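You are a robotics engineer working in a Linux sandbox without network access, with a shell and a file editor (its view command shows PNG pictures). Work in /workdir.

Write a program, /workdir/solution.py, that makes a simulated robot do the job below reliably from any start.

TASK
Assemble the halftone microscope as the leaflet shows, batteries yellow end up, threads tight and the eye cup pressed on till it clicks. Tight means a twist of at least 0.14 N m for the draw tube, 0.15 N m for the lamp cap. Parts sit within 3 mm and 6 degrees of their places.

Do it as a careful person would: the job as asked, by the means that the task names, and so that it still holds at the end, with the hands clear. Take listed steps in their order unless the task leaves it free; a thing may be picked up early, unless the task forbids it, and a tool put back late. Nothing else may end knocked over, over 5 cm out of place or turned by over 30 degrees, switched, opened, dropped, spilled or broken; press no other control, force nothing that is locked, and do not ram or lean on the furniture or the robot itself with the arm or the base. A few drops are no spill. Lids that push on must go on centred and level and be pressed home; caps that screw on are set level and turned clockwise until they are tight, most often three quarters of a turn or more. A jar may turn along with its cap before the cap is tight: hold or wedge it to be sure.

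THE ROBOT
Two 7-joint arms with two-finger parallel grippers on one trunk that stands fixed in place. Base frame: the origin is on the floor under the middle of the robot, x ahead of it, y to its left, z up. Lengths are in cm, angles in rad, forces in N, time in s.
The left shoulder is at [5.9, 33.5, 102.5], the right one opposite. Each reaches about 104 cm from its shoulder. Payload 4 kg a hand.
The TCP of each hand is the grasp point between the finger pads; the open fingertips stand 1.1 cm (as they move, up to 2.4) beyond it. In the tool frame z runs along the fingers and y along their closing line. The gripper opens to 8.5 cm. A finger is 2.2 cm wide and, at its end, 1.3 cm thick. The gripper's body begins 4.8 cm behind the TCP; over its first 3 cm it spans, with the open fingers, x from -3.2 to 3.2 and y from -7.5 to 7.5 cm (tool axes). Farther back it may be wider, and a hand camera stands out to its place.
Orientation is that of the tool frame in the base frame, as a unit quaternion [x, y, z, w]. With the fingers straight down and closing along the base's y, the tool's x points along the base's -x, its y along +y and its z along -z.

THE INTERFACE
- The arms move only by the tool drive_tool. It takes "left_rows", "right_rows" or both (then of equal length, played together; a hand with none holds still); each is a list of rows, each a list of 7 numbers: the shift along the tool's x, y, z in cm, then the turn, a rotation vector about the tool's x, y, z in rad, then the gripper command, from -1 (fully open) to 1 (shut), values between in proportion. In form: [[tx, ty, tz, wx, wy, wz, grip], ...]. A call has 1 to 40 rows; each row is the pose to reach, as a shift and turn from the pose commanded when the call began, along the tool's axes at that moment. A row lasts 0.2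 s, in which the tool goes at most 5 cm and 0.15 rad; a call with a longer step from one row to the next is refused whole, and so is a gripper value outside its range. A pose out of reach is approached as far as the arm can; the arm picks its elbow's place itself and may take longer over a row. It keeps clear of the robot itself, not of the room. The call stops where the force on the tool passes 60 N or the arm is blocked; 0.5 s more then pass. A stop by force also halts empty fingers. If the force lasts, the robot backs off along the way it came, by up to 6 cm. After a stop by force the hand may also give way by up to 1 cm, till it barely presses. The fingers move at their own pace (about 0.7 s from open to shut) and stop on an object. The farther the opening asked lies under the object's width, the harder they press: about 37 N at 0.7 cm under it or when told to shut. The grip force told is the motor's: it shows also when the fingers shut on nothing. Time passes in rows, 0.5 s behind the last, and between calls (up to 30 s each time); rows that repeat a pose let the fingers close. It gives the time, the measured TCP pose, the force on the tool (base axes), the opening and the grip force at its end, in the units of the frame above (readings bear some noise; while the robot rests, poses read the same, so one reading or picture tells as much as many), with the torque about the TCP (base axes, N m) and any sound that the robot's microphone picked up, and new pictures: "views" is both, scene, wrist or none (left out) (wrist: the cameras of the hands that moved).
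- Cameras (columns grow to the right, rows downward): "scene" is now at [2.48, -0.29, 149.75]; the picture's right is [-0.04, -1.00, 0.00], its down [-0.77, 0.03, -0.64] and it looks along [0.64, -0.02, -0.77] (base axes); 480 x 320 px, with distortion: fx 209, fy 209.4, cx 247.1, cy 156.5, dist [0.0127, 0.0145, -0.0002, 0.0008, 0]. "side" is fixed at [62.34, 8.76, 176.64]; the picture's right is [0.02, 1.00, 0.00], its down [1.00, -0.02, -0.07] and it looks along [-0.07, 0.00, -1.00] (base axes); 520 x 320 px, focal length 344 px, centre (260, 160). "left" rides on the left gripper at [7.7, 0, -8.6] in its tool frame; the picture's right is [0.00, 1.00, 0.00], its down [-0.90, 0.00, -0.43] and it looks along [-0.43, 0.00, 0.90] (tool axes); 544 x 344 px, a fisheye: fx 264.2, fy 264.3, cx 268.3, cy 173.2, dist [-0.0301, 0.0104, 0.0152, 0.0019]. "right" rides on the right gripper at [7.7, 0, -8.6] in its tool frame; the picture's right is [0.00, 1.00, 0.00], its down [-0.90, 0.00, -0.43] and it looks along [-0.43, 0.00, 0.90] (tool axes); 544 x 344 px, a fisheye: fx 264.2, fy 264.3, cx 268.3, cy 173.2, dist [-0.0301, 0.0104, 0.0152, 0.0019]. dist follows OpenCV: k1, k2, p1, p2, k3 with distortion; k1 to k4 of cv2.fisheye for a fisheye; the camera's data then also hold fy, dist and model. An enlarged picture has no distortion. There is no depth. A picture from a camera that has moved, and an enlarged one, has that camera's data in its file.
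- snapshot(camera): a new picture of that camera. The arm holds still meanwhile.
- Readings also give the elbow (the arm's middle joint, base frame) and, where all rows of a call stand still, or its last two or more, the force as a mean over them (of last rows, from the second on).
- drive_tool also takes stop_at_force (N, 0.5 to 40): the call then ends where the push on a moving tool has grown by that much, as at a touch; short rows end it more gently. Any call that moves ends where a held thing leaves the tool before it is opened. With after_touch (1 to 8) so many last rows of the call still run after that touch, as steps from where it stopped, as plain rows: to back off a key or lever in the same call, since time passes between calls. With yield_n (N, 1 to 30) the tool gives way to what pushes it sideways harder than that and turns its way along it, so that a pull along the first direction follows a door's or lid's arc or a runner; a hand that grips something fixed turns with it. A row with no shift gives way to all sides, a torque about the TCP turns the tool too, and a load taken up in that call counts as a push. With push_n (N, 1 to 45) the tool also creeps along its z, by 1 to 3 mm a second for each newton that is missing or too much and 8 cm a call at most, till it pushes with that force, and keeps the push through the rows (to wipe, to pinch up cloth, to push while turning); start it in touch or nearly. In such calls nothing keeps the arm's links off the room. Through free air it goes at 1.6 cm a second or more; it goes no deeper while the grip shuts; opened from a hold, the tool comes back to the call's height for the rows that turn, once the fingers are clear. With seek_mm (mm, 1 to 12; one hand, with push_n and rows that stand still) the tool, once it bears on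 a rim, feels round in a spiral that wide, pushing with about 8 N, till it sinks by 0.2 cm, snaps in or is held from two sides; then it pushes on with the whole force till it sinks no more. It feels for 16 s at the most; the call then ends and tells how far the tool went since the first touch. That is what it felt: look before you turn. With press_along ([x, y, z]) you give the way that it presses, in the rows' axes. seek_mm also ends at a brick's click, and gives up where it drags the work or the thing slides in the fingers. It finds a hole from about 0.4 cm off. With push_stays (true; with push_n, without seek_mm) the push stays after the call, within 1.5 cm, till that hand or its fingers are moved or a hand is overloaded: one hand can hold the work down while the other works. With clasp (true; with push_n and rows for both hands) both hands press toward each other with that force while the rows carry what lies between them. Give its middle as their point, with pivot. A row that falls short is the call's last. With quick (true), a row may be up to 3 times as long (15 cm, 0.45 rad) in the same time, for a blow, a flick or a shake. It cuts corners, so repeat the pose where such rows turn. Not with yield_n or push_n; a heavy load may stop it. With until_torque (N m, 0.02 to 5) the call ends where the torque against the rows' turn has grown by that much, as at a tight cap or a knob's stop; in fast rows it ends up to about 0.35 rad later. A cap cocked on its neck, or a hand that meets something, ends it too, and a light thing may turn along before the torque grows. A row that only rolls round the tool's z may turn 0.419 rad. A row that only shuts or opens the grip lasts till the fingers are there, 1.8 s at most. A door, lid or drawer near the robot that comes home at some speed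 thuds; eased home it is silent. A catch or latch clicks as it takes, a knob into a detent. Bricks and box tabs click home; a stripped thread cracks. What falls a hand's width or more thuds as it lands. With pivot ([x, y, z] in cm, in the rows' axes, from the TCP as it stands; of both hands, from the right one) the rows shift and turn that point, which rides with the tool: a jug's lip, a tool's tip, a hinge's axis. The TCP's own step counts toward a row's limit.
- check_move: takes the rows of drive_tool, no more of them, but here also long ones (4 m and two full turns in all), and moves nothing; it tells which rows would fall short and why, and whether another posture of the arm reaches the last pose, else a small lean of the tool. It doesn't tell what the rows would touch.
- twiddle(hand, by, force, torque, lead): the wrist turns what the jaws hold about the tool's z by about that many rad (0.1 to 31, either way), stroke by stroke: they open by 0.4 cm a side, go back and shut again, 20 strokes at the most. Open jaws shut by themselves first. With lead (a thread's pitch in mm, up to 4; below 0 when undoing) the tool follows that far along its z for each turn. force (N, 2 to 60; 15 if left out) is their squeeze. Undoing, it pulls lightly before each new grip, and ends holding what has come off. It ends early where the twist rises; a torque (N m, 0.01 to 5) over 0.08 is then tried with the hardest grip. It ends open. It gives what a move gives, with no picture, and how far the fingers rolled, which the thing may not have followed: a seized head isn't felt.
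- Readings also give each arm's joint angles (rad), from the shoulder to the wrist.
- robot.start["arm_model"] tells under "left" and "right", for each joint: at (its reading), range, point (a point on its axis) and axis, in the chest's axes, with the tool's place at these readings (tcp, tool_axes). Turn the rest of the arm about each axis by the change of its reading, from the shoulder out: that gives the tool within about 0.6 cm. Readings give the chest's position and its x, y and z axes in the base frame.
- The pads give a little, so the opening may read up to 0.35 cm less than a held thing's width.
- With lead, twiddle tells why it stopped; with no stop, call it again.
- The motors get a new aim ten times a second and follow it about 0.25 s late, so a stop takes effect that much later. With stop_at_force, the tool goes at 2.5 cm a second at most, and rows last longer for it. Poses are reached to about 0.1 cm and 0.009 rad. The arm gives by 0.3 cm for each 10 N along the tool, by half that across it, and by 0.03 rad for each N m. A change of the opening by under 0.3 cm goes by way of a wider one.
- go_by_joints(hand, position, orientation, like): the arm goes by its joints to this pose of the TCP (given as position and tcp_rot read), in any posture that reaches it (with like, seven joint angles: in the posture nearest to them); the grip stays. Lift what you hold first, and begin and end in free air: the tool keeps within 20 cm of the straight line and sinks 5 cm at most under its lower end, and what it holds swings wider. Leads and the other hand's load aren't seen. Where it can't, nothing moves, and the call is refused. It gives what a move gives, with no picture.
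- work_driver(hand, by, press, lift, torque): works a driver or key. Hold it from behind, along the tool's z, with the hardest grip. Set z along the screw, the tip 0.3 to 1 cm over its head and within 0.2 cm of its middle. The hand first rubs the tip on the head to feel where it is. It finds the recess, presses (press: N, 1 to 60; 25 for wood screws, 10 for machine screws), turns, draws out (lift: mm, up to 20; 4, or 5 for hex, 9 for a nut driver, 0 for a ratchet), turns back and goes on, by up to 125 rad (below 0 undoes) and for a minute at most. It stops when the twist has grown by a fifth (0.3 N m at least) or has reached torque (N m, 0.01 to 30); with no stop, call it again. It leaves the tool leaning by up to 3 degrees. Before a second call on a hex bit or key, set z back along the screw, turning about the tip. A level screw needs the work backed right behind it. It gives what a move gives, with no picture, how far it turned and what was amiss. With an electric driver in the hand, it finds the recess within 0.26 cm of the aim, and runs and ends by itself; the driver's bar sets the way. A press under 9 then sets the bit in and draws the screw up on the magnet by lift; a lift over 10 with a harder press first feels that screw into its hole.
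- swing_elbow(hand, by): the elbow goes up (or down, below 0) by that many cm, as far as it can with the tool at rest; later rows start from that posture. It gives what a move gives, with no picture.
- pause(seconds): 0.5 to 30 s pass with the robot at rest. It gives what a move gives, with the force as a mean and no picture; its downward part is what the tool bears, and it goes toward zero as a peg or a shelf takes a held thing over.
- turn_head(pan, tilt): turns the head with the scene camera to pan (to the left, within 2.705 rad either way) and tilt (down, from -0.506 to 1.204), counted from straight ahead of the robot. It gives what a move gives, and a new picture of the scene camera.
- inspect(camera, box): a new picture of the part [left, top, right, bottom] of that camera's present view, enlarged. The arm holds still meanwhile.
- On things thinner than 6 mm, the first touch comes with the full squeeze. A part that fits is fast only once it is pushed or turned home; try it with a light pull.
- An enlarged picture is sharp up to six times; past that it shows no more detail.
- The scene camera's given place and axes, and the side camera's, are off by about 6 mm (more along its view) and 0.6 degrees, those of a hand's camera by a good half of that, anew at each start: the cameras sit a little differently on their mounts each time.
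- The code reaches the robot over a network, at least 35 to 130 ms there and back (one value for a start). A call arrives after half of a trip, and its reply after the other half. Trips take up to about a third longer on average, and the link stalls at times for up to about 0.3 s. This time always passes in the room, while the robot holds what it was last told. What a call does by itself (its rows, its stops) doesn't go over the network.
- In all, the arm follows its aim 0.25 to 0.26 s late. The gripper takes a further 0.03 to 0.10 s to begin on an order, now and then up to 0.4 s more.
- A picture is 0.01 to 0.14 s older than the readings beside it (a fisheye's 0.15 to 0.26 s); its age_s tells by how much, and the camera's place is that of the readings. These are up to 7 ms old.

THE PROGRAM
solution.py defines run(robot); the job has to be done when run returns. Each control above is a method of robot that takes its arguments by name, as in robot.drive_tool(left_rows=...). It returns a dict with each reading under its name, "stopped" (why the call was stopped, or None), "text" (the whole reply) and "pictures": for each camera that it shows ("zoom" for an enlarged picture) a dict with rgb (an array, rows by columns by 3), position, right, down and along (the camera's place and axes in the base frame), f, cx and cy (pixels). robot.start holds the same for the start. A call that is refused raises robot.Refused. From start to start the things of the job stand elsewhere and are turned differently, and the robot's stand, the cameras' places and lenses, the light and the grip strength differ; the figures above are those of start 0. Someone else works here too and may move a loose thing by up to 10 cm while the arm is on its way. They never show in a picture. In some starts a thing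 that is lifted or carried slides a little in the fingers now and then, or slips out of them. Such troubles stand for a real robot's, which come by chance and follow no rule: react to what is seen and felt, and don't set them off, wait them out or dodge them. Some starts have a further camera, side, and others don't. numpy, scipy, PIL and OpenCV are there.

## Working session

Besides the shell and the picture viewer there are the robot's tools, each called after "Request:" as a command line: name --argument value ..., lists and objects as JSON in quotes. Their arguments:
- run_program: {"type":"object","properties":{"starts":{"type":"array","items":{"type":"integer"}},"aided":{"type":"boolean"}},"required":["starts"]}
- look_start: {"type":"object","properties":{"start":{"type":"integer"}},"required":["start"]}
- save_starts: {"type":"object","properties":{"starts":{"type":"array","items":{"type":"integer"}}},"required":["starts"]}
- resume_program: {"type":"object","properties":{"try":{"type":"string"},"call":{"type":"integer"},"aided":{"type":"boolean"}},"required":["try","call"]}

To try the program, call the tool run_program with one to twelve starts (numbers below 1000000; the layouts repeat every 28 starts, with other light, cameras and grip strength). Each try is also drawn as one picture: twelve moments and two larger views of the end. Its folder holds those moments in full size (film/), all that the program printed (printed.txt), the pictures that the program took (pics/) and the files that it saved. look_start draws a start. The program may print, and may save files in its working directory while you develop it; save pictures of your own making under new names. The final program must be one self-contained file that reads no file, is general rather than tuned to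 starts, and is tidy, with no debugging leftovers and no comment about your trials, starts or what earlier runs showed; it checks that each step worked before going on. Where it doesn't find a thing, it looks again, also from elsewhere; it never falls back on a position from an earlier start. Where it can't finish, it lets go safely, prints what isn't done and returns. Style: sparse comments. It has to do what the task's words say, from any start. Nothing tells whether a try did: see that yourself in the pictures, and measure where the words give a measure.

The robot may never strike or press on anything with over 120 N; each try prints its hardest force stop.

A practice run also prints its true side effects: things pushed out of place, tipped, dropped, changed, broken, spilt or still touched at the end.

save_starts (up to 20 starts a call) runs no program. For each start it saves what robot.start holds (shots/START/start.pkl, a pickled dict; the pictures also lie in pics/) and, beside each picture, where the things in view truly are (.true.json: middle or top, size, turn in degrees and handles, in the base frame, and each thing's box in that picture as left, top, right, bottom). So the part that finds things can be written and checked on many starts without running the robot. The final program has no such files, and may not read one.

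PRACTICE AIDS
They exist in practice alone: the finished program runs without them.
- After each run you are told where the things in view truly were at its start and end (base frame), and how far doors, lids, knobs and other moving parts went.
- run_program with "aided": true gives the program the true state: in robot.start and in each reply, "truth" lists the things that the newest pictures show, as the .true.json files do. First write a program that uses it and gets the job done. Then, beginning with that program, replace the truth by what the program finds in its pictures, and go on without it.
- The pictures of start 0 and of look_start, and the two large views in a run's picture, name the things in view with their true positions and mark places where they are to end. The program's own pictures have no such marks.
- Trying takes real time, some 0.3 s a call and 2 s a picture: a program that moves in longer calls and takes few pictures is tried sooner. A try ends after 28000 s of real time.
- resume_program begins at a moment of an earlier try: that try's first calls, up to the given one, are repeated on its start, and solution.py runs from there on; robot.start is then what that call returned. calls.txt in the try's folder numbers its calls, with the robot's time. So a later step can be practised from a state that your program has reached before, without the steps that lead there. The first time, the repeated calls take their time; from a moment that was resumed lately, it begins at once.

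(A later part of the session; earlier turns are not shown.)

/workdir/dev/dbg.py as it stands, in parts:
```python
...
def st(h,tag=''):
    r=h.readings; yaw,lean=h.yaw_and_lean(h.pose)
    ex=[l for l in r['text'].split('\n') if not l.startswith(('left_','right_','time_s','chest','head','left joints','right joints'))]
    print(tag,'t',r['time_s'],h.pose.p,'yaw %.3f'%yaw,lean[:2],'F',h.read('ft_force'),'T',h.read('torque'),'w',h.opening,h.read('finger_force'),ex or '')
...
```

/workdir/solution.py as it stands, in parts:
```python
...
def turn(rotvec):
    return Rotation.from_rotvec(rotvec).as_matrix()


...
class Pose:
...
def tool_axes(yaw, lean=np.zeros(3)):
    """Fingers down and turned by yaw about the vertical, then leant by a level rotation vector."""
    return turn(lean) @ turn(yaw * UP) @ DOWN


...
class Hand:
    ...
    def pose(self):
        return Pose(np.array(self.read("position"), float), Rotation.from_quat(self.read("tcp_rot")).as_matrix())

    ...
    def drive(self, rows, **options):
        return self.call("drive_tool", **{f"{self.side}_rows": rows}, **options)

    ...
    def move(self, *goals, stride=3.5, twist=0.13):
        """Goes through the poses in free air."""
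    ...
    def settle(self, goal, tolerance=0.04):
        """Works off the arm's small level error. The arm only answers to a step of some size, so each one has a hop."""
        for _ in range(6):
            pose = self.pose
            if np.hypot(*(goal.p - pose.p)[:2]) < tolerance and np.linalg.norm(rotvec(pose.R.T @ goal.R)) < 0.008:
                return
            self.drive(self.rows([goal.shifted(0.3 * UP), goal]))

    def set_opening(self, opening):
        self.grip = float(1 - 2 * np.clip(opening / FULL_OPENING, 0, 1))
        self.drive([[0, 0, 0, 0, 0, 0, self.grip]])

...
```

```bash
cd /workdir && tail -5 runs/010_start4/calls.txt | cut -c1-300; python3 - <<'E'
import pickle,numpy as np
for s in (0,4,7,15):
    d=pickle.load(open(f'shots/{s}/start.pkl','rb'))
    print(s,d['chest position'],d['chest axes'],d['head pan, tilt'], list(d['pictures']))
    if s==0:
        print(d['arm_model'])
        print(d['text'])
E
cat tr.py; python3 tr.py 4
```

```text
110 169.6 s drive_tool
111 170.6 s drive_tool
112 171.6 s drive_tool
113 172.6 s drive_tool
114 174.8 s drive_tool
0 [-0.0, 0.02, 102.47] [[1.0, 0.0, 0.0], [0.0, 1.0, 0.0], [0.0, 0.0, 1.0]] [-0.037, 0.873] ['scene', 'right', 'left', 'side']
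{'left': {'at': [-0.27122, 0.4955, -0.86359, 1.409, 0.37507, 1.40656, 2.54888], 'range': [[-3.05433, 3.05433], [-2.19911, 2.19911], [-3.05433, 3.05433], [0.03491, 2.53073], [-3.05433, 3.05433], [-2.04204, 2.04204], [-3.05433, 3.05433]], 'point': [[6.0, 33.0, -12.84], [5.86, 33.52, 0.0], [15.32, 36.81, 18.51], [24.66, 38.98, 37.25], [41.41, 26.98, 34.08], [50.07, 21.13, 32.35], [50.07, 21.11, 15.6]], 'axis': [[0.0, 0.0, -1.0], [-0.268, 0.9634, 0.0], [0.4581, 0.1274, 0.8797], [0.4702, 0.8051, -0.3614], [0.8183, -0.5512, -0.1632], [0.5586, 0.8294, 0.0001], [0.0003, -0.0001, -1.0]], 'slides': [False, False, False, False, False, False, False], 'tcp': [50.07, 21.11, 1.4], 'tool_axes': [[-1.0, 0.0001, -0.0003], [0.0001, 1.0, -0.0001], [0.0003, -0.0001, -1.0]]}, 'right': {'at': [-0.31154, 0.33057, -0.98559, 1.47131, 0.27489, 1.48493, 2.46912], 'range': [[-3.05433, 3.05433], [-2.19911, 2.19911], [-3.05433, 3.05433], [0.03491, 2.53073], [-3.05433, 3.05433], [-2.04204, 2.04204], [-3.05433, 3.05433]], 'point': [[6.0, -33.0, -12.84], [5.84, -33.51, 0.0], [12.14, -36.21, 19.9], [18.27, -37.81, 39.97], [34.15, -24.39, 38.38], [42.4, -17.81, 37.49], [42.41, -17.78, 20.74]], 'axis': [[0.0, 0.0, 1.0], [0.3065, 0.9519, 0.0], [-0.3089, 0.0995, -0.9459], [-0.5813, 0.7674, 0.2706], [-0.7798, -0.6204, 0.0844], [-0.6226, 0.7825, 0.0001], [-0.0011, -0.0009, 1.0]], 'slides': [False, False, False, False, False, False, False], 'tcp': [42.42, -17.77, 6.54], 'tool_axes': [[-1.0, 0.0004, -0.0011], [0.0004, 1.0, 0.0009], [0.0011, 0.0009, -1.0]]}}
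time_s: 0.0
left_position: [50.05, 21.11, 103.89]
left_tcp_rot: [0.0, 1.0, 0.0, 0.0]
left_ft_force: [0.6, -0.7, 0.5]
left_torque: [0.0, 0.01, 0.03]
left_width: 8.53
left_finger_force: 0.0
left_joint angles: [-0.271, 0.496, -0.864, 1.408, 0.375, 1.407, 2.548]
left_elbow: [24.59, 39.04, 139.5]
right_position: [42.4, -17.78, 109.01]
right_tcp_rot: [0.0, 1.0, 0.001, 0.001]
right_ft_force: [0.3, -0.3, 0.0]
right_torque: [0.0, -0.01, 0.0]
right_width: 8.51
right_finger_force: 0.0
right_joint angles: [-0.311, 0.33, -0.986, 1.471, 0.276, 1.485, 2.47]
right_elbow: [18.3, -37.77, 142.49]
chest position: [-0.0, 0.02, 102.47]
chest axes: [[1.0, 0.0, 0.0], [0.0, 1.0, 0.0], [0.0, 0.0, 1.0]]
head pan, tilt: [-0.037, 0.873]
4 [-0.01, -0.01, 102.49] [[1.0, 0.0, 0.0], [0.0, 1.0, 0.0], [0.0, 0.0, 1.0]] [-0.344, 0.899] ['scene', 'right', 'left', 'side']
7 [0.0, 0.02, 102.48] [[1.0, -0.0002, 0.0], [0.0002, 1.0, 0.0], [0.0, 0.0, 1.0]] [0.131, 0.909] ['scene', 'right', 'left', 'side']
15 [0.02, 0.01, 102.47] [[1.0, -0.0002, 0.0], [0.0002, 1.0, 0.0], [0.0, 0.0, 1.0]] [-0.023, 0.82] ['scene', 'right', 'left', 'side']
import json,glob,pickle,sys
import numpy as np
def truth(s):
    out={}
    for f in sorted(glob.glob(f'shots/{s}/pics/*.true.json')):
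        for t in json.load(open(f))['things']:
            out[(t['name'],tuple(t['centre']))]=t
    return [out[k] for k in sorted(out)]
if __name__=='__main__':
  for s in list(range(20))+[28,29]:
    st=pickle.load(open(f'shots/{s}/start.pkl','rb'))
    print('---',s,list(st['pictures']),st['left_position'],st['right_position'],st['chest position'],st['head pan, tilt'])
    for t in truth(s):
        print('  ',t['name'][:22].ljust(22),t['centre'],t['size'],t['yaw'],t['tilt'],t['foot_top_z'])
--- 0 ['scene', 'right', 'left', 'side'] [50.05, 21.11, 103.89] [42.4, -17.78, 109.01] [-0.0, 0.02, 102.47] [-0.037, 0.873]
   draw tube              [75.7, 7.2, 76.9] [4.1, 4.1, 4.8] -18.0 16 [73.8, 79.9]
   eye cup                [54.6, -8.7, 75.0] [3.9, 3.9, 2.0] 135.0 0 [74.0, 76.0]
   eyepiece               [63.7, 11.4, 76.9] [2.9, 2.9, 4.0] -24.0 0 [74.9, 78.9]
   lamp battery           [66.1, 33.2, 76.5] [1.4, 1.4, 5.0] 65.0 0 [74.0, 79.0]
   lamp battery           [77.2, 29.6, 76.5] [1.4, 1.4, 5.0] -90.0 0 [74.0, 79.0]
   lamp cap               [62.7, -4.1, 75.0] [3.0, 3.0, 2.1] -82.0 0 [74.0, 76.1]
   microscope parts board [63.2, 15.1, 75.5] [30.0, 21.0, 3.1] -89.0 0 [74.0, 77.1]
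   microscope stand       [67.7, -23.3, 79.8] [13.6, 8.0, 11.6] -13.0 0 [74.0, 85.6]
   objective lens         [51.9, 13.3, 75.2] [2.4, 2.4, 1.4] -78.0 35 [73.8, 76.6]
   scale ring             [60.7, 5.6, 75.6] [2.4, 2.4, 1.4] -105.0 0 [74.9, 76.3]
   spacer ring            [52.7, 30.5, 75.2] [2.4, 2.4, 1.4] 87.0 32 [73.8, 76.6]
--- 1 ['scene', 'right', 'left', 'side'] [46.81, 27.66, 108.17] [49.53, -22.37, 99.67] [0.01, -0.01, 102.47] [0.136, 0.881]
   draw tube              [54.6, 6.0, 77.3] [4.1, 4.1, 4.8] 26.0 0 [74.9, 79.7]
   eye cup                [66.0, 37.2, 75.0] [3.9, 3.9, 2.0] -52.0 0 [74.0, 76.0]
   eyepiece               [80.0, 16.6, 76.0] [2.9, 2.9, 4.0] -9.0 0 [74.0, 78.0]
   lamp battery           [63.0, 19.5, 77.4] [1.4, 1.4, 5.0] -18.0 0 [74.9, 79.9]
   lamp battery           [70.0, -8.9, 76.5] [1.4, 1.4, 5.0] -137.0 0 [74.0, 79.0]
   lamp cap               [76.8, 6.0, 75.0] [3.0, 3.0, 2.1] -142.0 0 [74.0, 76.1]
   microscope parts board [62.2, 18.3, 75.5] [30.0, 21.0, 3.1] -92.0 0 [74.0, 77.1]
   microscope stand       [58.0, -15.2, 79.8] [13.6, 8.0, 11.6] 92.0 0 [74.0, 85.6]
   objective lens         [73.2, 9.8, 75.2] [2.4, 2.4, 1.4] 168.0 38 [73.8, 76.6]
   scale ring             [78.1, 22.9, 74.7] [2.4, 2.4, 1.4] -58.0 0 [74.0, 75.4]
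   spacer ring            [53.4, 14.0, 75.6] [2.4, 2.4, 1.4] 31.0 0 [74.9, 76.3]
--- 2 ['scene', 'right', 'left', 'side'] [52.12, 15.37, 102.88] [49.6, -22.28, 103.82] [0.01, 0.0, 102.47] [0.082, 0.885]
   draw tube              [69.5, 7.8, 76.8] [4.1, 4.1, 4.8] 74.0 16 [73.8, 79.8]
   eye cup                [67.6, -18.8, 75.0] [3.9, 3.9, 2.0] -29.0 0 [74.0, 76.0]
   eyepiece               [55.4, 20.9, 76.9] [2.9, 2.9, 4.0] 34.0 0 [74.9, 78.9]
   lamp battery           [52.1, 1.8, 77.4] [1.4, 1.4, 5.0] -24.0 0 [74.9, 79.9]
   lamp battery           [74.0, 24.9, 76.5] [1.4, 1.4, 5.0] 105.0 0 [74.0, 79.0]
   lamp cap               [58.8, -26.0, 75.0] [3.0, 3.0, 2.1] -44.0 0 [74.0, 76.1]
   leaflet                [91.6, 10.2, 87.3] [42.0, 19.3, 26.5] -83.0 0 [74.0, 100.5]
   microscope parts board [57.4, 15.0, 75.5] [30.0, 21.0, 3.1] -93.0 0 [74.0, 77.1]
   microscope stand       [57.7, -14.3, 79.8] [13.6, 8.0, 11.6] 79.0 0 [74.0, 85.6]
   objective lens         [68.0, -8.8, 74.7] [2.4, 2.4, 1.4] 170.0 0 [74.0, 75.4]
   scale ring             [48.1, 30.4, 75.6] [2.4, 2.4, 1.4] -58.0 0 [74.9, 76.3]
   spacer ring            [61.4, -3.5, 74.7] [2.4, 2.4, 1.4] 123.0 0 [74.0, 75.4]
--- 3 ['scene', 'right', 'left', 'side'] [49.85, 21.64, 106.27] [46.35, -28.36, 108.06] [0.0, -0.02, 102.48] [0.082, 0.846]
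   draw tube              [58.5, 33.7, 76.4] [4.1, 4.1, 4.8] -19.0 0 [74.0, 78.8]
   eye cup                [64.8, -2.4, 75.5] [3.9, 3.9, 2.0] 166.0 18 [73.8, 77.2]
   eyepiece               [81.8, 11.8, 76.0] [2.9, 2.9, 4.0] 47.0 0 [74.0, 78.0]
   lamp battery           [63.8, 28.3, 77.4] [1.4, 1.4, 5.0] -35.0 0 [74.9, 79.9]
   lamp battery           [68.6, 24.2, 77.4] [1.4, 1.4, 5.0] -179.0 0 [74.9, 79.9]
   lamp cap               [71.5, 38.6, 75.0] [3.0, 3.0, 2.1] 107.0 0 [74.0, 76.1]
   microscope parts board [69.0, 14.0, 75.5] [30.0, 21.0, 3.1] -90.0 0 [74.0, 77.1]
   microscope stand       [69.2, -24.3, 79.8] [13.6, 8.0, 11.6] -81.0 0 [74.0, 85.6]
   objective lens         [71.2, 12.6, 75.6] [2.4, 2.4, 1.4] 69.0 0 [74.9, 76.3]
   scale ring             [58.7, -3.3, 74.7] [2.4, 2.4, 1.4] 39.0 0 [74.0, 75.4]
   spacer ring            [68.1, -13.1, 74.7] [2.4, 2.4, 1.4] 121.0 0 [74.0, 75.4]
--- 4 ['scene', 'right', 'left', 'side'] [54.22, -3.79, 106.27] [49.55, -48.79, 103.61] [-0.01, -0.01, 102.49] [-0.344, 0.899]
   draw tube              [76.8, -30.9, 76.4] [4.1, 4.1, 4.8] -42.0 0 [74.0, 78.8]
   eye cup                [47.6, 4.1, 75.6] [3.9, 3.9, 2.0] 162.0 23 [73.7, 77.5]
   eyepiece               [62.7, -18.2, 76.0] [2.9, 2.9, 4.0] -37.0 0 [74.0, 78.0]
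   lamp battery           [71.0, -24.6, 76.5] [1.4, 1.4, 5.0] -57.0 0 [74.0, 79.0]
   lamp battery           [71.5, -6.4, 76.5] [1.4, 1.4, 5.0] 51.0 0 [74.0, 79.0]
   lamp cap               [47.1, -13.3, 75.5] [3.0, 3.0, 2.1] 162.0 22 [73.8, 77.2]
   microscope parts board [59.0, -1.0, 75.5] [30.0, 21.0, 3.1] -90.0 0 [74.0, 77.1]
   microscope stand       [60.2, -41.6, 79.8] [13.6, 8.0, 11.6] 50.0 0 [74.0, 85.6]
   objective lens         [48.8, -18.4, 74.7] [2.4, 2.4, 1.4] -34.0 0 [74.0, 75.4]
   scale ring             [54.6, 6.8, 75.6] [2.4, 2.4, 1.4] 89.0 0 [74.9, 76.3]
   spacer ring            [57.6, -22.9, 74.7] [2.4, 2.4, 1.4] -80.0 0 [74.0, 75.4]
--- 5 ['scene', 'right', 'left', 'side'] [48.3, 54.68, 102.01] [44.98, -43.72, 105.71] [-0.0, 0.01, 102.48] [-0.237, 0.977]
   draw tube              [76.6, 8.7, 76.4] [4.1, 4.1, 4.8] -88.0 0 [74.0, 78.8]
   eye cup                [69.0, 14.8, 75.6] [3.9, 3.9, 2.0] -168.0 24 [73.7, 77.5]
   eyepiece               [77.6, -3.6, 76.0] [2.9, 2.9, 4.0] 60.0 0 [74.0, 78.0]
   lamp battery           [53.3, 14.8, 76.5] [1.4, 1.4, 5.0] -122.0 0 [74.0, 79.0]
   lamp battery           [62.3, -13.6, 77.4] [1.4, 1.4, 5.0] 166.0 0 [74.9, 79.9]
   lamp cap               [56.3, -24.9, 75.0] [3.0, 3.0, 2.1] 88.0 0 [74.0, 76.1]
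   microscope stand       [62.1, -42.2, 79.8] [13.6, 8.0, 11.6] 158.0 0 [74.0, 85.6]
   objective lens         [56.8, 22.6, 74.7] [2.4, 2.4, 1.4] -90.0 0 [74.0, 75.4]
   scale ring             [77.0, -23.9, 74.7] [2.4, 2.4, 1.4] 161.0 0 [74.0, 75.4]
   spacer ring            [66.4, -28.1, 74.7] [2.4, 2.4, 1.4] -84.0 0 [74.0, 75.4]
--- 6 ['scene', 'right', 'left', 'side'] [44.33, 12.25, 106.43] [48.86, -31.64, 104.86] [0.01, 0.01, 102.49] [-0.098, 0.876]
   draw tube              [59.1, 26.4, 76.4] [4.1, 4.1, 4.8] -72.0 0 [74.0, 78.8]
   eye cup                [63.1, -14.5, 75.0] [3.9, 3.9, 2.0] 101.0 0 [74.0, 76.0]
   eyepiece               [74.4, 10.2, 76.0] [2.9, 2.9, 4.0] 53.0 0 [74.0, 78.0]
   lamp battery           [52.0, -14.1, 76.5] [1.4, 1.4, 5.0] -105.0 0 [74.0, 79.0]
   lamp battery           [71.9, 20.2, 76.5] [1.4, 1.4, 5.0] 51.0 0 [74.0, 79.0]
   lamp cap               [49.5, 16.6, 75.9] [3.0, 3.0, 2.1] -80.0 0 [74.9, 77.0]
   microscope parts board [59.0, 9.0, 75.5] [30.0, 21.0, 3.1] -90.0 0 [74.0, 77.1]
   microscope stand       [63.0, -28.4, 79.8] [13.6, 8.0, 11.6] -112.0 0 [74.0, 85.6]
   objective lens         [49.9, 25.2, 74.7] [2.4, 2.4, 1.4] -63.0 0 [74.0, 75.4]
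   scale ring             [55.8, -4.2, 75.6] [2.4, 2.4, 1.4] -63.0 0 [74.9, 76.3]
   spacer ring            [69.8, -10.8, 74.7] [2.4, 2.4, 1.4] 13.0 0 [74.0, 75.4]
--- 7 ['scene', 'right', 'left', 'side'] [47.04, 27.2, 106.18] [52.61, -13.55, 101.14] [0.0, 0.02, 102.48] [0.131, 0.909]
   draw tube              [74.9, 25.9, 76.4] [4.1, 4.1, 4.8] -56.0 0 [74.0, 78.8]
   eye cup                [69.1, 18.1, 75.5] [3.9, 3.9, 2.0] 116.0 17 [73.8, 77.1]
   eyepiece               [55.7, 14.0, 76.9] [2.9, 2.9, 4.0] 45.0 0 [74.9, 78.9]
   lamp battery           [51.4, -0.9, 77.4] [1.4, 1.4, 5.0] 166.0 0 [74.9, 79.9]
   lamp battery           [51.7, 19.7, 77.4] [1.4, 1.4, 5.0] -107.0 0 [74.9, 79.9]
   lamp cap               [48.4, -15.8, 75.0] [3.0, 3.0, 2.1] -141.0 0 [74.0, 76.1]
   microscope parts board [57.2, 13.2, 75.5] [30.0, 21.0, 3.1] -87.0 0 [74.0, 77.1]
   microscope stand       [64.8, -13.1, 79.8] [13.6, 8.0, 11.6] 69.0 0 [74.0, 85.6]
   objective lens         [69.3, 36.1, 74.7] [2.4, 2.4, 1.4] 41.0 0 [74.0, 75.4]
   scale ring             [55.3, 31.3, 74.7] [2.4, 2.4, 1.4] 103.0 0 [74.0, 75.4]
   spacer ring            [74.5, 0.3, 74.7] [2.4, 2.4, 1.4] -67.0 0 [74.0, 75.4]
--- 8 ['scene', 'right', 'left', 'side'] [37.59, 1.23, 103.72] [42.89, -46.19, 109.86] [0.01, 0.0, 102.47] [-0.091, 0.902]
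   draw tube              [55.3, 20.4, 77.3] [4.1, 4.1, 4.8] 173.0 0 [74.9, 79.7]
   eye cup                [61.3, -19.2, 75.0] [3.9, 3.9, 2.0] -55.0 0 [74.0, 76.0]
   eyepiece               [59.0, -12.7, 75.4] [2.9, 2.9, 4.0] -170.0 90 [73.7, 77.1]
   lamp battery           [48.4, -18.0, 76.5] [1.4, 1.4, 5.0] 9.0 0 [74.0, 79.0]
   lamp battery           [63.3, -6.4, 77.4] [1.4, 1.4, 5.0] 102.0 0 [74.9, 79.9]
   lamp cap               [47.6, 18.7, 75.9] [3.0, 3.0, 2.1] 155.0 0 [74.9, 77.0]
   microscope parts board [58.3, 6.5, 75.5] [30.0, 21.0, 3.1] -82.0 0 [74.0, 77.1]
   microscope stand       [62.2, -30.4, 79.8] [13.6, 8.0, 11.6] -174.0 0 [74.0, 85.6]
   objective lens         [51.8, -6.1, 75.6] [2.4, 2.4, 1.4] -150.0 0 [74.9, 76.3]
   scale ring             [67.4, -12.5, 74.7] [2.4, 2.4, 1.4] -51.0 0 [74.0, 75.4]
   spacer ring            [50.1, -26.0, 74.7] [2.4, 2.4, 1.4] -77.0 0 [74.0, 75.4]
--- 9 ['scene', 'right', 'left', 'side'] [47.39, 56.28, 102.17] [49.13, -40.87, 105.55] [0.0, 0.0, 102.46] [-0.166, 0.867]
   draw tube              [56.3, -24.7, 76.4] [4.1, 4.1, 4.8] 22.0 0 [74.0, 78.8]
   eye cup                [56.8, 1.9, 75.9] [3.9, 3.9, 2.0] 161.0 0 [74.9, 76.9]
   eyepiece               [54.8, 22.2, 76.0] [2.9, 2.9, 4.0] -112.0 0 [74.0, 78.0]
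   lamp battery           [60.4, 9.6, 77.4] [1.4, 1.4, 5.0] -175.0 0 [74.9, 79.9]
   lamp battery           [73.6, -13.8, 76.5] [1.4, 1.4, 5.0] -31.0 0 [74.0, 79.0]
   lamp cap               [54.5, 17.2, 75.9] [3.0, 3.0, 2.1] -166.0 0 [74.9, 77.0]
   microscope stand       [64.4, -39.0, 79.8] [13.6, 8.0, 11.6] 40.0 0 [74.0, 85.6]
   objective lens         [78.7, 12.0, 74.7] [2.4, 2.4, 1.4] 70.0 0 [74.0, 75.4]
   scale ring             [52.8, -8.8, 75.2] [2.4, 2.4, 1.4] -165.0 38 [73.8, 76.6]
   spacer ring            [63.6, -26.5, 74.7] [2.4, 2.4, 1.4] 56.0 0 [74.0, 75.4]
--- 10 ['scene', 'right', 'left', 'side'] [49.68, 22.01, 100.74] [51.09, -18.56, 101.95] [0.01, 0.01, 102.46] [0.005, 0.867]
   draw tube              [80.0, 1.2, 76.4] [4.1, 4.1, 4.8] -139.0 0 [74.0, 78.8]
   eye cup                [70.0, 28.4, 75.5] [3.9, 3.9, 2.0] -173.0 18 [73.7, 77.3]
   eyepiece               [72.3, 15.8, 76.0] [2.9, 2.9, 4.0] -45.0 0 [74.0, 78.0]
   lamp battery           [55.0, -13.8, 76.5] [1.4, 1.4, 5.0] 135.0 0 [74.0, 79.0]
   lamp battery           [77.3, -5.4, 76.5] [1.4, 1.4, 5.0] 40.0 0 [74.0, 79.0]
   lamp cap               [56.3, -0.7, 75.9] [3.0, 3.0, 2.1] -166.0 0 [74.9, 77.0]
   microscope parts board [60.4, 12.5, 75.5] [30.0, 21.0, 3.1] -87.0 0 [74.0, 77.1]
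   microscope stand       [68.5, -21.6, 79.8] [13.6, 8.0, 11.6] 58.0 0 [74.0, 85.6]
   objective lens         [65.7, -7.8, 74.7] [2.4, 2.4, 1.4] -56.0 0 [74.0, 75.4]
   scale ring             [57.4, 5.1, 75.6] [2.4, 2.4, 1.4] 21.0 0 [74.9, 76.3]
   spacer ring            [53.6, -8.2, 74.7] [2.4, 2.4, 1.4] 63.0 0 [74.0, 75.4]
--- 11 ['scene', 'right', 'left', 'side'] [51.25, 18.04, 101.16] [49.5, -22.38, 103.96] [-0.01, -0.0, 102.48] [0.426, 0.918]
   draw tube              [46.9, 4.4, 76.8] [4.1, 4.1, 4.8] 64.0 16 [73.8, 79.9]
   eye cup                [75.0, 17.5, 75.0] [3.9, 3.9, 2.0] -43.0 0 [74.0, 76.0]
   eyepiece               [73.9, 25.2, 76.0] [2.9, 2.9, 4.0] 82.0 0 [74.0, 78.0]
   lamp battery           [68.9, -11.3, 76.5] [1.4, 1.4, 5.0] -178.0 0 [74.0, 79.0]
   lamp battery           [73.1, 5.8, 76.5] [1.4, 1.4, 5.0] 117.0 0 [74.0, 79.0]
   lamp cap               [54.0, 7.0, 75.9] [3.0, 3.0, 2.1] -110.0 0 [74.9, 77.0]
   microscope parts board [58.7, 16.1, 75.5] [30.0, 21.0, 3.1] -87.0 0 [74.0, 77.1]
   microscope stand       [58.6, -8.6, 79.8] [13.6, 8.0, 11.6] 177.0 0 [74.0, 85.6]
   objective lens         [55.5, 22.7, 75.6] [2.4, 2.4, 1.4] 179.0 0 [74.9, 76.3]
   scale ring             [48.1, 35.8, 74.7] [2.4, 2.4, 1.4] 0.0 0 [74.0, 75.4]
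   spacer ring            [58.5, -21.6, 74.7] [2.4, 2.4, 1.4] 161.0 0 [74.0, 75.4]
--- 12 ['scene', 'right', 'left', 'side'] [44.47, 11.77, 108.67] [45.6, -29.58, 104.62] [0.0, 0.01, 102.48] [-0.086, 0.852]
   draw tube              [78.9, 18.4, 76.4] [4.1, 4.1, 4.8] 20.0 0 [74.0, 78.8]
   eye cup                [62.7, -26.5, 75.0] [3.9, 3.9, 2.0] -115.0 0 [74.0, 76.0]
   eyepiece               [75.9, 5.8, 76.0] [2.9, 2.9, 4.0] -180.0 0 [74.0, 78.0]
   lamp battery           [61.2, -15.9, 76.5] [1.4, 1.4, 5.0] 89.0 0 [74.0, 79.0]
   lamp battery           [63.6, 18.2, 77.4] [1.4, 1.4, 5.0] 118.0 0 [74.9, 79.9]
   lamp cap               [70.7, -27.1, 75.0] [3.0, 3.0, 2.1] -95.0 0 [74.0, 76.1]
   microscope parts board [63.7, 3.6, 75.5] [30.0, 21.0, 3.1] -89.0 0 [74.0, 77.1]
   microscope stand       [60.8, -36.9, 79.8] [13.6, 8.0, 11.6] -9.0 0 [74.0, 85.6]
   objective lens         [57.0, 13.7, 75.6] [2.4, 2.4, 1.4] -24.0 0 [74.9, 76.3]
   scale ring             [61.1, -10.9, 75.6] [2.4, 2.4, 1.4] -23.0 0 [74.9, 76.3]
   spacer ring            [53.8, 20.9, 74.7] [2.4, 2.4, 1.4] 121.0 0 [74.0, 75.4]
--- 13 ['scene', 'right', 'left', 'side'] [43.4, 15.19, 109.73] [41.77, -19.24, 108.06] [-0.01, 0.01, 102.47] [-0.147, 0.916]
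   draw tube              [72.8, -23.9, 76.4] [4.1, 4.1, 4.8] 14.0 0 [74.0, 78.8]
   eye cup                [78.3, 0.4, 75.0] [3.9, 3.9, 2.0] 105.0 0 [74.0, 76.0]
   eyepiece               [52.1, 27.5, 75.4] [2.9, 2.9, 4.0] 8.0 90 [73.7, 77.1]
   lamp battery           [63.2, 3.5, 77.4] [1.4, 1.4, 5.0] -115.0 0 [74.9, 79.9]
   lamp battery           [65.1, 24.2, 76.5] [1.4, 1.4, 5.0] 76.0 0 [74.0, 79.0]
   lamp cap               [75.7, 21.7, 75.0] [3.0, 3.0, 2.1] 93.0 0 [74.0, 76.1]
   microscope parts board [62.8, 8.3, 75.5] [30.0, 21.0, 3.1] -91.0 0 [74.0, 77.1]
   microscope stand       [60.8, -28.1, 79.8] [13.6, 8.0, 11.6] 104.0 0 [74.0, 85.6]
   objective lens         [57.8, 2.7, 75.6] [2.4, 2.4, 1.4] -78.0 0 [74.9, 76.3]
   scale ring             [63.3, -5.9, 75.6] [2.4, 2.4, 1.4] -128.0 0 [74.9, 76.3]
   spacer ring            [62.8, -16.2, 74.7] [2.4, 2.4, 1.4] -7.0 0 [74.0, 75.4]
--- 14 ['scene', 'right', 'left', 'side'] [44.23, 12.56, 107.93] [48.61, -24.41, 102.62] [-0.01, -0.0, 102.5] [0.166, 0.84]
   draw tube              [65.0, -14.0, 76.4] [4.1, 4.1, 4.8] 71.0 0 [74.0, 78.8]
   eye cup                [51.3, 30.7, 75.0] [3.9, 3.9, 2.0] -87.0 0 [74.0, 76.0]
   eyepiece               [74.2, 9.9, 75.4] [2.9, 2.9, 4.0] -87.0 90 [73.7, 77.1]
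   lamp battery           [59.9, 27.5, 76.5] [1.4, 1.4, 5.0] -13.0 0 [74.0, 79.0]
   lamp battery           [66.3, -7.0, 76.5] [1.4, 1.4, 5.0] 112.0 0 [74.0, 79.0]
   lamp cap               [49.3, -24.4, 75.0] [3.0, 3.0, 2.1] -113.0 0 [74.0, 76.1]
   microscope parts board [59.0, 9.0, 75.5] [30.0, 21.0, 3.1] -90.0 0 [74.0, 77.1]
   microscope stand       [66.9, -28.8, 79.8] [13.6, 8.0, 11.6] 13.0 0 [74.0, 85.6]
   objective lens         [75.4, -4.8, 74.7] [2.4, 2.4, 1.4] 177.0 0 [74.0, 75.4]
   scale ring             [56.8, 20.5, 75.6] [2.4, 2.4, 1.4] 162.0 0 [74.9, 76.3]
   spacer ring            [54.8, -22.8, 74.7] [2.4, 2.4, 1.4] 93.0 0 [74.0, 75.4]
--- 15 ['scene', 'right', 'left', 'side'] [43.5, 14.89, 108.7] [40.88, -21.05, 108.92] [0.02, 0.01, 102.47] [-0.023, 0.82]
   draw tube              [81.6, 11.8, 76.4] [4.1, 4.1, 4.8] 110.0 0 [74.0, 78.8]
   eye cup                [60.3, -3.1, 75.9] [3.9, 3.9, 2.0] 163.0 0 [74.9, 76.9]
   eyepiece               [66.0, 20.2, 76.9] [2.9, 2.9, 4.0] -14.0 0 [74.9, 78.9]
   lamp battery           [63.0, 4.8, 77.4] [1.4, 1.4, 5.0] 144.0 0 [74.9, 79.9]
   lamp battery           [74.7, 25.7, 76.5] [1.4, 1.4, 5.0] 12.0 0 [74.0, 79.0]
   lamp cap               [60.2, 10.3, 75.9] [3.0, 3.0, 2.1] -16.0 0 [74.9, 77.0]
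   microscope parts board [69.0, 9.0, 75.5] [30.0, 21.0, 3.1] -90.0 0 [74.0, 77.1]
   microscope stand       [74.1, -26.5, 79.8] [13.6, 8.0, 11.6] -121.0 0 [74.0, 85.6]
   objective lens         [58.8, 22.1, 75.6] [2.4, 2.4, 1.4] 161.0 0 [74.9, 76.3]
   scale ring             [78.2, -7.9, 74.7] [2.4, 2.4, 1.4] -160.0 0 [74.0, 75.4]
   spacer ring            [61.9, -14.2, 74.7] [2.4, 2.4, 1.4] -53.0 0 [74.0, 75.4]
--- 16 ['scene', 'right', 'left', 'side'] [37.58, 2.2, 105.68] [48.57, -39.84, 109.88] [0.01, 0.02, 102.5] [-0.15, 0.902]
   draw tube              [69.3, 15.4, 76.8] [4.1, 4.1, 4.8] 159.0 16 [73.9, 79.7]
   eye cup                [69.6, -17.6, 75.4] [3.9, 3.9, 2.0] -147.0 16 [73.8, 77.1]
   eyepiece               [60.8, -14.9, 76.9] [2.9, 2.9, 4.0] 166.0 0 [74.9, 78.9]
   lamp battery           [55.8, -18.1, 76.5] [1.4, 1.4, 5.0] 112.0 0 [74.0, 79.0]
   lamp battery           [59.2, -7.1, 77.4] [1.4, 1.4, 5.0] 17.0 0 [74.9, 79.9]
   lamp cap               [50.6, -14.1, 75.9] [3.0, 3.0, 2.1] -93.0 0 [74.9, 77.0]
   microscope parts board [59.0, -1.0, 75.5] [30.0, 21.0, 3.1] -90.0 0 [74.0, 77.1]
   microscope stand       [63.1, -34.7, 79.8] [13.6, 8.0, 11.6] -93.0 0 [74.0, 85.6]
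   objective lens         [56.4, 15.5, 74.7] [2.4, 2.4, 1.4] 74.0 0 [74.0, 75.4]
   scale ring             [47.8, -23.8, 74.7] [2.4, 2.4, 1.4] -13.0 0 [74.0, 75.4]
   spacer ring            [53.8, -39.7, 74.7] [2.4, 2.4, 1.4] 3.0 0 [74.0, 75.4]
--- 17 ['scene', 'right', 'left', 'side'] [44.79, 10.38, 106.48] [45.84, -29.16, 109.66] [0.01, 0.02, 102.47] [-0.182, 0.857]
   draw tube              [60.4, 1.3, 77.3] [4.1, 4.1, 4.8] 73.0 0 [74.9, 79.7]
   eye cup                [66.8, 1.5, 75.9] [3.9, 3.9, 2.0] -79.0 0 [74.9, 76.9]
   eyepiece               [65.6, 19.6, 76.9] [2.9, 2.9, 4.0] -49.0 0 [74.9, 78.9]
   lamp battery           [69.3, 13.0, 77.4] [1.4, 1.4, 5.0] 144.0 0 [74.9, 79.9]
   lamp battery           [72.8, -30.3, 76.5] [1.4, 1.4, 5.0] 134.0 0 [74.0, 79.0]
   lamp cap               [61.7, 11.1, 75.9] [3.0, 3.0, 2.1] -134.0 0 [74.9, 77.0]
   microscope parts board [69.8, 4.7, 75.5] [30.0, 21.0, 3.1] -92.0 0 [74.0, 77.1]
   microscope stand       [58.0, -29.6, 79.8] [13.6, 8.0, 11.6] 103.0 0 [74.0, 85.6]
   objective lens         [68.2, -24.6, 74.7] [2.4, 2.4, 1.4] 139.0 0 [74.0, 75.4]
   scale ring             [63.3, -6.5, 75.6] [2.4, 2.4, 1.4] -160.0 0 [74.9, 76.3]
   spacer ring            [73.1, -13.1, 74.7] [2.4, 2.4, 1.4] 99.0 0 [74.0, 75.4]
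--- 18 ['scene', 'right', 'left', 'side'] [43.45, 15.07, 108.23] [47.51, -26.39, 104.27] [-0.0, -0.01, 102.48] [0.044, 0.878]
   draw tube              [73.8, 27.1, 76.4] [4.1, 4.1, 4.8] -41.0 0 [74.0, 78.8]
   eye cup                [63.3, -12.9, 75.0] [3.9, 3.9, 2.0] -109.0 0 [74.0, 76.0]
   eyepiece               [52.2, 3.9, 76.0] [2.9, 2.9, 4.0] -158.0 0 [74.0, 78.0]
   lamp battery           [52.4, -1.8, 76.5] [1.4, 1.4, 5.0] 121.0 0 [74.0, 79.0]
   lamp battery           [67.3, 21.6, 74.7] [1.4, 1.4, 5.0] -180.0 90 [73.7, 75.7]
   lamp cap               [78.3, -4.3, 75.0] [3.0, 3.0, 2.1] 129.0 0 [74.0, 76.1]
   microscope parts board [64.0, 4.0, 75.5] [30.0, 21.0, 3.1] -90.0 0 [74.0, 77.1]
   microscope stand       [63.7, -25.6, 79.8] [13.6, 8.0, 11.6] 4.0 0 [74.0, 85.6]
   objective lens         [57.8, 10.8, 75.6] [2.4, 2.4, 1.4] -115.0 0 [74.9, 76.3]
   scale ring             [76.7, 3.1, 74.7] [2.4, 2.4, 1.4] 107.0 0 [74.0, 75.4]
   spacer ring            [75.7, -20.2, 74.7] [2.4, 2.4, 1.4] -104.0 0 [74.0, 75.4]
--- 19 ['scene', 'right', 'left', 'side'] [52.53, 13.9, 103.48] [45.01, -30.45, 104.18] [-0.04, -0.01, 102.46] [-0.002, 0.841]
   draw tube              [70.4, 20.4, 77.3] [4.1, 4.1, 4.8] -151.0 0 [74.9, 79.7]
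   eye cup                [62.4, -14.1, 75.0] [3.9, 3.9, 2.0] 26.0 0 [74.0, 76.0]
   eyepiece               [56.6, 8.9, 76.0] [2.9, 2.9, 4.0] 82.0 0 [74.0, 78.0]
   lamp battery           [60.2, 0.3, 76.5] [1.4, 1.4, 5.0] -65.0 0 [74.0, 79.0]
   lamp battery           [65.9, 1.8, 77.4] [1.4, 1.4, 5.0] -151.0 0 [74.9, 79.9]
   lamp cap               [84.7, 29.6, 75.0] [3.0, 3.0, 2.1] -161.0 0 [74.0, 76.1]
   microscope parts board [69.0, 15.6, 75.5] [30.0, 21.0, 3.1] -93.0 0 [74.0, 77.1]
   microscope stand       [66.6, -27.6, 79.8] [13.6, 8.0, 11.6] 152.0 0 [74.0, 85.6]
   objective lens         [62.2, 26.7, 75.6] [2.4, 2.4, 1.4] 136.0 0 [74.9, 76.3]
   scale ring             [75.2, -10.7, 74.7] [2.4, 2.4, 1.4] -75.0 0 [74.0, 75.4]
   spacer ring            [67.9, 12.2, 75.6] [2.4, 2.4, 1.4] 131.0 0 [74.9, 76.3]
--- 28 ['scene', 'right', 'left', 'side'] [42.93, 16.49, 107.57] [49.06, -23.42, 100.45] [-0.0, 0.0, 102.48] [0.084, 0.867]
   draw tube              [75.7, 7.2, 76.9] [4.1, 4.1, 4.8] -18.0 16 [73.8, 79.9]
   eye cup                [54.6, -8.7, 75.0] [3.9, 3.9, 2.0] 135.0 0 [74.0, 76.0]
   eyepiece               [63.7, 11.4, 76.9] [2.9, 2.9, 4.0] -24.0 0 [74.9, 78.9]
   lamp battery           [66.1, 33.2, 76.5] [1.4, 1.4, 5.0] 65.0 0 [74.0, 79.0]
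   lamp battery           [77.2, 29.6, 76.5] [1.4, 1.4, 5.0] -90.0 0 [74.0, 79.0]
   lamp cap               [62.7, -4.1, 75.0] [3.0, 3.0, 2.1] -82.0 0 [74.0, 76.1]
   microscope parts board [63.2, 15.1, 75.5] [30.0, 21.0, 3.1] -89.0 0 [74.0, 77.1]
   microscope stand       [67.7, -23.3, 79.8] [13.6, 8.0, 11.6] -13.0 0 [74.0, 85.6]
   objective lens         [51.9, 13.3, 75.2] [2.4, 2.4, 1.4] -78.0 35 [73.8, 76.6]
   scale ring             [60.7, 5.6, 75.6] [2.4, 2.4, 1.4] -105.0 0 [74.9, 76.3]
   spacer ring            [52.7, 30.5, 75.2] [2.4, 2.4, 1.4] 87.0 32 [73.8, 76.6]
--- 29 ['scene', 'right', 'left', 'side'] [49.67, 22.08, 106.06] [49.56, -22.35, 105.34] [0.01, 0.0, 102.47] [0.19, 0.89]
   draw tube              [54.6, 6.0, 77.3] [4.1, 4.1, 4.8] 26.0 0 [74.9, 79.7]
   eye cup                [66.0, 37.2, 75.0] [3.9, 3.9, 2.0] -52.0 0 [74.0, 76.0]
   eyepiece               [80.0, 16.6, 76.0] [2.9, 2.9, 4.0] -9.0 0 [74.0, 78.0]
   lamp battery           [63.0, 19.5, 77.4] [1.4, 1.4, 5.0] -18.0 0 [74.9, 79.9]
   lamp battery           [70.0, -8.9, 76.5] [1.4, 1.4, 5.0] -137.0 0 [74.0, 79.0]
   lamp cap               [76.8, 6.0, 75.0] [3.0, 3.0, 2.1] -142.0 0 [74.0, 76.1]
   microscope parts board [62.2, 18.3, 75.5] [30.0, 21.0, 3.1] -92.0 0 [74.0, 77.1]
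   microscope stand       [58.0, -15.2, 79.8] [13.6, 8.0, 11.6] 92.0 0 [74.0, 85.6]
   objective lens         [73.2, 9.8, 75.2] [2.4, 2.4, 1.4] 168.0 38 [73.8, 76.6]
   scale ring             [78.1, 22.9, 74.7] [2.4, 2.4, 1.4] -58.0 0 [74.0, 75.4]
   spacer ring            [53.4, 14.0, 75.6] [2.4, 2.4, 1.4] 31.0 0 [74.9, 76.3]
```

```bash
cd /workdir && cat > dev/resume.py <<'E'
_init=Hand.__init__
def _init2(self,robot,side,readings):
    if 'arm_model' not in robot.start:
        robot.start['arm_model']={s:{'point':[[0,0,0],[5.85,33.5*k,0]]} for s,k in (('left',1),('right',-1))}
    _init(self,robot,side,readings)
Hand.__init__=_init2
E
cat > dev/x2.py <<'E'
def run(robot):
    rd=dict(robot.start); h=Hand(robot,'right',rd)
    h.lens.mount=Pose(np.array([0.177,0.039,-0.220]),turn([-0.00331,-0.00119,0.00217])); h.lens.offset=np.array([0.076,0.013,0.014])
    st(h,'start')
    h.drive([[0,0,0,0,0,0,1]]*5,push_n=8); st(h,'pushed')
    for k in range(12):
        r=h.drive([[0,0,0,0,0,0.1*j,1] for j in range(1,5)],push_n=8,until_torque=0.2); st(h,'turn')
        if r['stopped']: break
    r=robot.snapshot(camera='right'); print([(t['name'],t['centre'],t['yaw'],t['tilt']) for t in r['truth'] if 'draw' in t['name'] or 'stand' in t['name']])
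E
cat src/*.py dev/dbg.py dev/resume.py dev/x2.py > solution.py
```

```text
(no output)
```

Request:
resume_program --try "010_start4" --call 114 --aided true

```text
start 4: the program ran to its end; ended at 193 s after 14 calls; force stops 0; side effects: ms tube is still touched; picture: runs/011_start4/film.png
truly, at the start (base frame, cm): microscope stand middle [60.2, -41.6, 79.8], turned 50.0 degrees; objective lens middle [48.8, -18.4, 74.7], turned -34.0 degrees; spacer ring middle [57.6, -22.9, 74.7], turned -80.0 degrees; scale ring middle [54.6, 6.8, 75.6], turned 89.0 degrees; eyepiece middle [62.7, -18.2, 76.0], turned -37.0 degrees; lamp battery middle [71.5, -6.4, 76.5], turned 51.0 degrees; lamp battery middle [71.0, -24.6, 76.5], turned -57.0 degrees; draw tube middle [76.8, -30.9, 76.4], turned -42.0 degrees; eye cup middle [47.6, 4.1, 75.6], turned 162.0 degrees; lamp cap middle [47.1, -13.3, 75.5], turned 162.0 degrees; microscope parts board middle [59.0, -1.0, 75.5], turned -90.0 degrees
truly, at the end (base frame, cm): microscope stand middle [60.2, -41.6, 79.8], turned 50.0 degrees; objective lens middle [58.4, -43.7, 78.3], turned 177.0 degrees; spacer ring middle [58.4, -43.7, 79.7], turned 155.0 degrees; scale ring middle [58.4, -43.8, 81.1], turned -62.0 degrees; eyepiece middle [62.7, -18.2, 76.0], turned -37.0 degrees; lamp battery middle [71.5, -6.4, 76.5], turned 51.0 degrees; lamp battery middle [71.0, -24.6, 76.5], turned -57.0 degrees; draw tube middle [58.4, -43.7, 83.6], turned 44.0 degrees; eye cup middle [47.6, 3.8, 75.6], turned 154.0 degrees; lamp cap middle [47.2, -13.3, 75.5], turned 160.0 degrees; large printing plate middle [95.6, -62.5, 74.0], turned -90.0 degrees; microscope parts board middle [59.1, -1.5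, 75.5], turned -89.0 degrees
truly, parts that move: plate cleaner flip lid turns from 0 (shut) to 140 (open) degrees: 125 at the start, 125 to 125 on the way, 125 at the end
start t 174.2 [ 58.32 -43.7   86.68] yaw -0.291 [0.007 0.035] F [0.3, -0.5, 0.5] T [-0.04, -0.03, -0.03] w 3.08 30.7 ["stopped in row 7 (right hand): the force on the tool changed by as much as was asked; the commanded pose now lies on the row's line, as far along as the tool got"]
pushed t 175.8 [ 58.32 -43.69  86.67] yaw -0.291 [0.007 0.033] F [-2.7, -0.1, 7.6] T [0.0, -0.02, 0.0] w 3.08 30.9 
turn t 177.2 [ 58.47 -43.76  86.3 ] yaw -0.690 [0.012 0.028] F [1.4, -3.2, 6.1] T [0.19, -0.16, 0.02] w 3.08 30.8 
turn t 178.6 [ 58.47 -43.76  86.28] yaw -1.091 [0.013 0.025] F [2.0, -3.0, 7.2] T [0.2, -0.2, 0.06] w 3.08 30.5 
turn t 179.9 [ 58.47 -43.76  86.26] yaw -1.490 [0.009 0.024] F [0.9, -1.3, 5.4] T [0.08, -0.4, 0.05] w 3.1 30.8 
turn t 181.3 [ 58.48 -43.76  86.22] yaw -1.889 [0.006 0.022] F [0.7, -0.4, 5.5] T [0.04, -0.37, 0.0] w 3.1 30.7 
turn t 182.7 [ 58.49 -43.75  86.2 ] yaw -2.290 [0.003 0.021] F [1.7, -0.2, 6.1] T [-0.08, -0.06, 0.01] w 3.07 30.6 
turn t 184.1 [ 58.5  -43.75  86.19] yaw -2.692 [0.002 0.025] F [1.3, -1.4, 6.4] T [0.03, -0.08, 0.01] w 3.07 30.7 
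turn t 185.5 [ 58.5  -43.77  86.17] yaw -3.090 [0.007 0.026] F [1.2, -0.4, 9.3] T [-0.01, -0.03, -0.01] w 3.07 30.7 
turn t 186.9 [ 58.49 -43.75  86.14] yaw -3.494 [0.005 0.026] F [1.0, -0.3, 6.2] T [0.16, -0.1, 0.02] w 3.07 31.0 
turn t 188.2 [ 58.49 -43.77  86.12] yaw -3.893 [0.012 0.025] F [0.6, -2.9, 7.3] T [0.18, -0.13, -0.02] w 3.07 30.3 
turn t 189.6 [ 58.48 -43.77  86.11] yaw -4.288 [0.011 0.021] F [0.6, -2.5, 7.8] T [0.19, -0.2, -0.01] w 3.07 30.0 
turn t 191.0 [ 58.46 -43.78  86.09] yaw -4.690 [0.014 0.02 ] F [-0.4, -1.3, 7.7] T [0.12, -0.35, 0.01] w 3.07 30.9 
turn t 192.4 [ 58.47 -43.77  86.07] yaw -5.092 [0.005 0.021] F [-0.1, -0.8, 8.0] T [-0.08, -0.33, 0.0] w 3.07 30.9 
[('microscope stand', [60.2, -41.6, 79.8], 50.0, 0), ('draw tube', [58.4, -43.7, 83.6], 44.0, 0)]
```

```bash
cd /workdir && tail -17 runs/011_start4/calls.txt | cut -c1-300; head -3 runs/011_start4/calls.txt
cat > dev/x2.py <<'E'
def run(robot):
    rd=dict(robot.start); h=Hand(robot,'right',rd)
    h.lens.mount=Pose(np.array([0.177,0.039,-0.220]),turn([-0.00331,-0.00119,0.00217])); h.lens.offset=np.array([0.076,0.013,0.014])
    st(h,'start')
    for stroke in range(3):
        h.set_opening(4.2); st(h,'open')
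        p=h.pose.p; 
        g=Pose(np.array([58.4,-43.745,p[2]+0.1]),tool_axes(-0.4)); h.move(g,twist=0.14); h.settle(g); st(h,'back')
        h.set_opening(0); st(h,'shut')
        for k in range(12):
            r=h.drive([[0,0,0,0,0,0.1*j,1] for j in range(1,5)],push_n=6,until_torque=0.2); st(h,'turn')
            if r['stopped']: break
        if r['stopped']: break
    r=robot.snapshot(camera='right'); print([(t['name'],t['centre'],t['yaw'],t['tilt']) for t in r['truth'] if 'draw' in t['name'] or 'stand' in t['name']])
E
cat src/*.py dev/dbg.py dev/resume.py dev/x2.py > solution.py
```

```text
112 171.2 s drive_tool
113 172.2 s drive_tool
114 174.2 s drive_tool
115 175.8 s drive_tool
116 177.2 s drive_tool
117 178.6 s drive_tool
118 179.9 s drive_tool
119 181.3 s drive_tool
120 182.7 s drive_tool
121 184.1 s drive_tool
122 185.5 s drive_tool
123 186.9 s drive_tool
124 188.2 s drive_tool
125 189.6 s drive_tool
126 191.0 s drive_tool
127 192.4 s drive_tool
128 192.5 s snapshot
1 4.3 s go_by_joints
2 19.3 s go_by_joints
3 20.8 s drive_tool
```

Request:
resume_program --try "011_start4" --call 127 --aided true

```text
start 4: the program ran to its end; ended at 281 s after 55 calls; force stops 0; side effects: ms tube is still touched; picture: runs/012_start4/film.png
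truly, at the start (base frame, cm): microscope stand middle [60.2, -41.6, 79.8], turned 50.0 degrees; objective lens middle [48.8, -18.4, 74.7], turned -34.0 degrees; spacer ring middle [57.6, -22.9, 74.7], turned -80.0 degrees; scale ring middle [54.6, 6.8, 75.6], turned 89.0 degrees; eyepiece middle [62.7, -18.2, 76.0], turned -37.0 degrees; lamp battery middle [71.5, -6.4, 76.5], turned 51.0 degrees; lamp battery middle [71.0, -24.6, 76.5], turned -57.0 degrees; draw tube middle [76.8, -30.9, 76.4], turned -42.0 degrees; eye cup middle [47.6, 4.1, 75.6], turned 162.0 degrees; lamp cap middle [47.1, -13.3, 75.5], turned 162.0 degrees; microscope parts board middle [59.0, -1.0, 75.5], turned -90.0 degrees
truly, at the end (base frame, cm): microscope stand middle [60.2, -41.6, 79.8], turned 50.0 degrees; eyepiece middle [62.7, -18.2, 76.0], turned -37.0 degrees; lamp battery middle [71.5, -6.4, 76.5], turned 51.0 degrees; lamp battery middle [71.0, -24.6, 76.5], turned -57.0 degrees; draw tube middle [58.4, -43.7, 83.3], turned -49.0 degrees; eye cup middle [47.6, 3.8, 75.6], turned 154.0 degrees; lamp cap middle [47.2, -13.3, 75.5], turned 160.0 degrees; large printing plate middle [95.6, -62.5, 74.0], turned -90.0 degrees; microscope parts board middle [59.1, -1.5, 75.5], turned -89.0 degrees
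.26] yaw -3.202 [-0.002  0.002] F [-2.0, 0.9, 5.7] T [0.02, 0.1, 0.02] w 3.0 31.4 
turn t 248.2 [ 58.39 -43.74  86.25] yaw -3.601 [-0.001  0.002] F [-2.9, 1.2, 5.5] T [0.01, 0.1, 0.02] w 3.0 31.5 
turn t 249.8 [ 58.4  -43.72  86.25] yaw -4.000 [-0.002  0.001] F [-2.1, 0.7, 7.5] T [0.0, 0.08, 0.05] w 3.0 31.1 
turn t 251.1 [ 58.41 -43.7   86.24] yaw -4.399 [-0.002  0.001] F [-2.0, 0.4, 4.0] T [-0.02, 0.12, -0.02] w 3.0 30.9 
turn t 252.5 [ 58.43 -43.69  86.23] yaw -4.799 [-0.001 -0.001] F [-3.3, 1.9, 6.4] T [-0.05, 0.15, 0.01] w 3.0 30.8 
turn t 253.9 [ 58.45 -43.7   86.22] yaw -5.201 [-0.003  0.001] F [-1.8, 2.0, 7.0] T [-0.03, 0.09, 0.04] w 3.0 30.8 
open t 255.3 [ 58.44 -43.7   86.22] yaw -5.201 [-0.003  0.001] F [-0.9, 0.1, 0.1] T [-0.03, -0.01, 0.02] w 4.23 0.0 
back t 263.5 [ 58.4  -43.75  86.28] yaw -0.401 [ 0.003 -0.005] F [-0.2, -0.9, -0.1] T [-0.02, 0.02, 0.01] w 4.23 0.1 
shut t 264.5 [ 58.41 -43.74  86.28] yaw -0.401 [ 0.004 -0.003] F [1.1, 0.9, 0.0] T [-0.01, 0.01, 0.02] w 3.08 30.9 
turn t 265.9 [ 58.41 -43.73  86.27] yaw -0.804 [ 0.    -0.004] F [-1.7, 0.4, 4.7] T [0.07, 0.03, 0.03] w 3.08 30.6 
turn t 267.3 [ 58.42 -43.73  86.26] yaw -1.204 [ 0.002 -0.001] F [-2.0, -0.4, 5.9] T [0.07, 0.09, 0.01] w 3.08 30.7 
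turn t 268.7 [ 58.42 -43.73  86.25] yaw -1.602 [-0.    -0.003] F [-1.8, 1.2, 5.0] T [0.04, 0.09, 0.0] w 3.08 30.3 
turn t 270.1 [ 58.42 -43.73  86.24] yaw -2.003 [-0.002 -0.001] F [-2.3, 0.4, 7.0] T [0.04, 0.11, 0.05] w 3.08 30.8 
turn t 271.4 [ 58.43 -43.73  86.23] yaw -2.401 [-0.002 -0.001] F [-2.1, 0.9, 6.4] T [0.04, 0.05, 0.03] w 3.07 30.9 
turn t 272.8 [ 58.42 -43.73  86.23] yaw -2.802 [-0.002 -0.002] F [-2.3, 1.1, 4.0] T [0.0, 0.11, -0.01] w 3.07 30.9 
turn t 274.2 [ 58.43 -43.74  86.23] yaw -3.202 [-0.002 -0.004] F [-2.3, 0.3, 3.9] T [0.01, 0.03, 0.01] w 3.07 30.9 
turn t 275.6 [ 58.43 -43.75  86.21] yaw -3.608 [ 0.001 -0.004] F [-1.7, 0.0, 6.2] T [0.02, 0.09, 0.0] w 3.07 30.6 
turn t 277.0 [ 58.44 -43.75  86.2 ] yaw -4.002 [ 0.002 -0.001] F [-2.4, 2.3, 6.3] T [0.02, 0.09, -0.01] w 3.07 31.0 
turn t 278.4 [ 58.43 -43.75  86.2 ] yaw -4.406 [-0.001 -0.002] F [-1.7, 0.4, 6.7] T [-0.01, 0.15, 0.0] w 3.07 30.7 
turn t 279.8 [ 58.43 -43.75  86.19] yaw -4.802 [-0.001 -0.001] F [-1.9, 1.2, 6.6] T [0.0, 0.13, 0.04] w 3.07 31.0 
turn t 281.2 [ 58.42 -43.76  86.18] yaw -5.205 [ 0.006 -0.006] F [-1.6, 1.1, 5.0] T [0.1, 0.06, 0.04] w 3.07 30.4 
[('microscope stand', [60.2, -41.6, 79.8], 50.0, 0), ('draw tube', [58.4, -43.7, 83.3], -49.0, 0)]
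```

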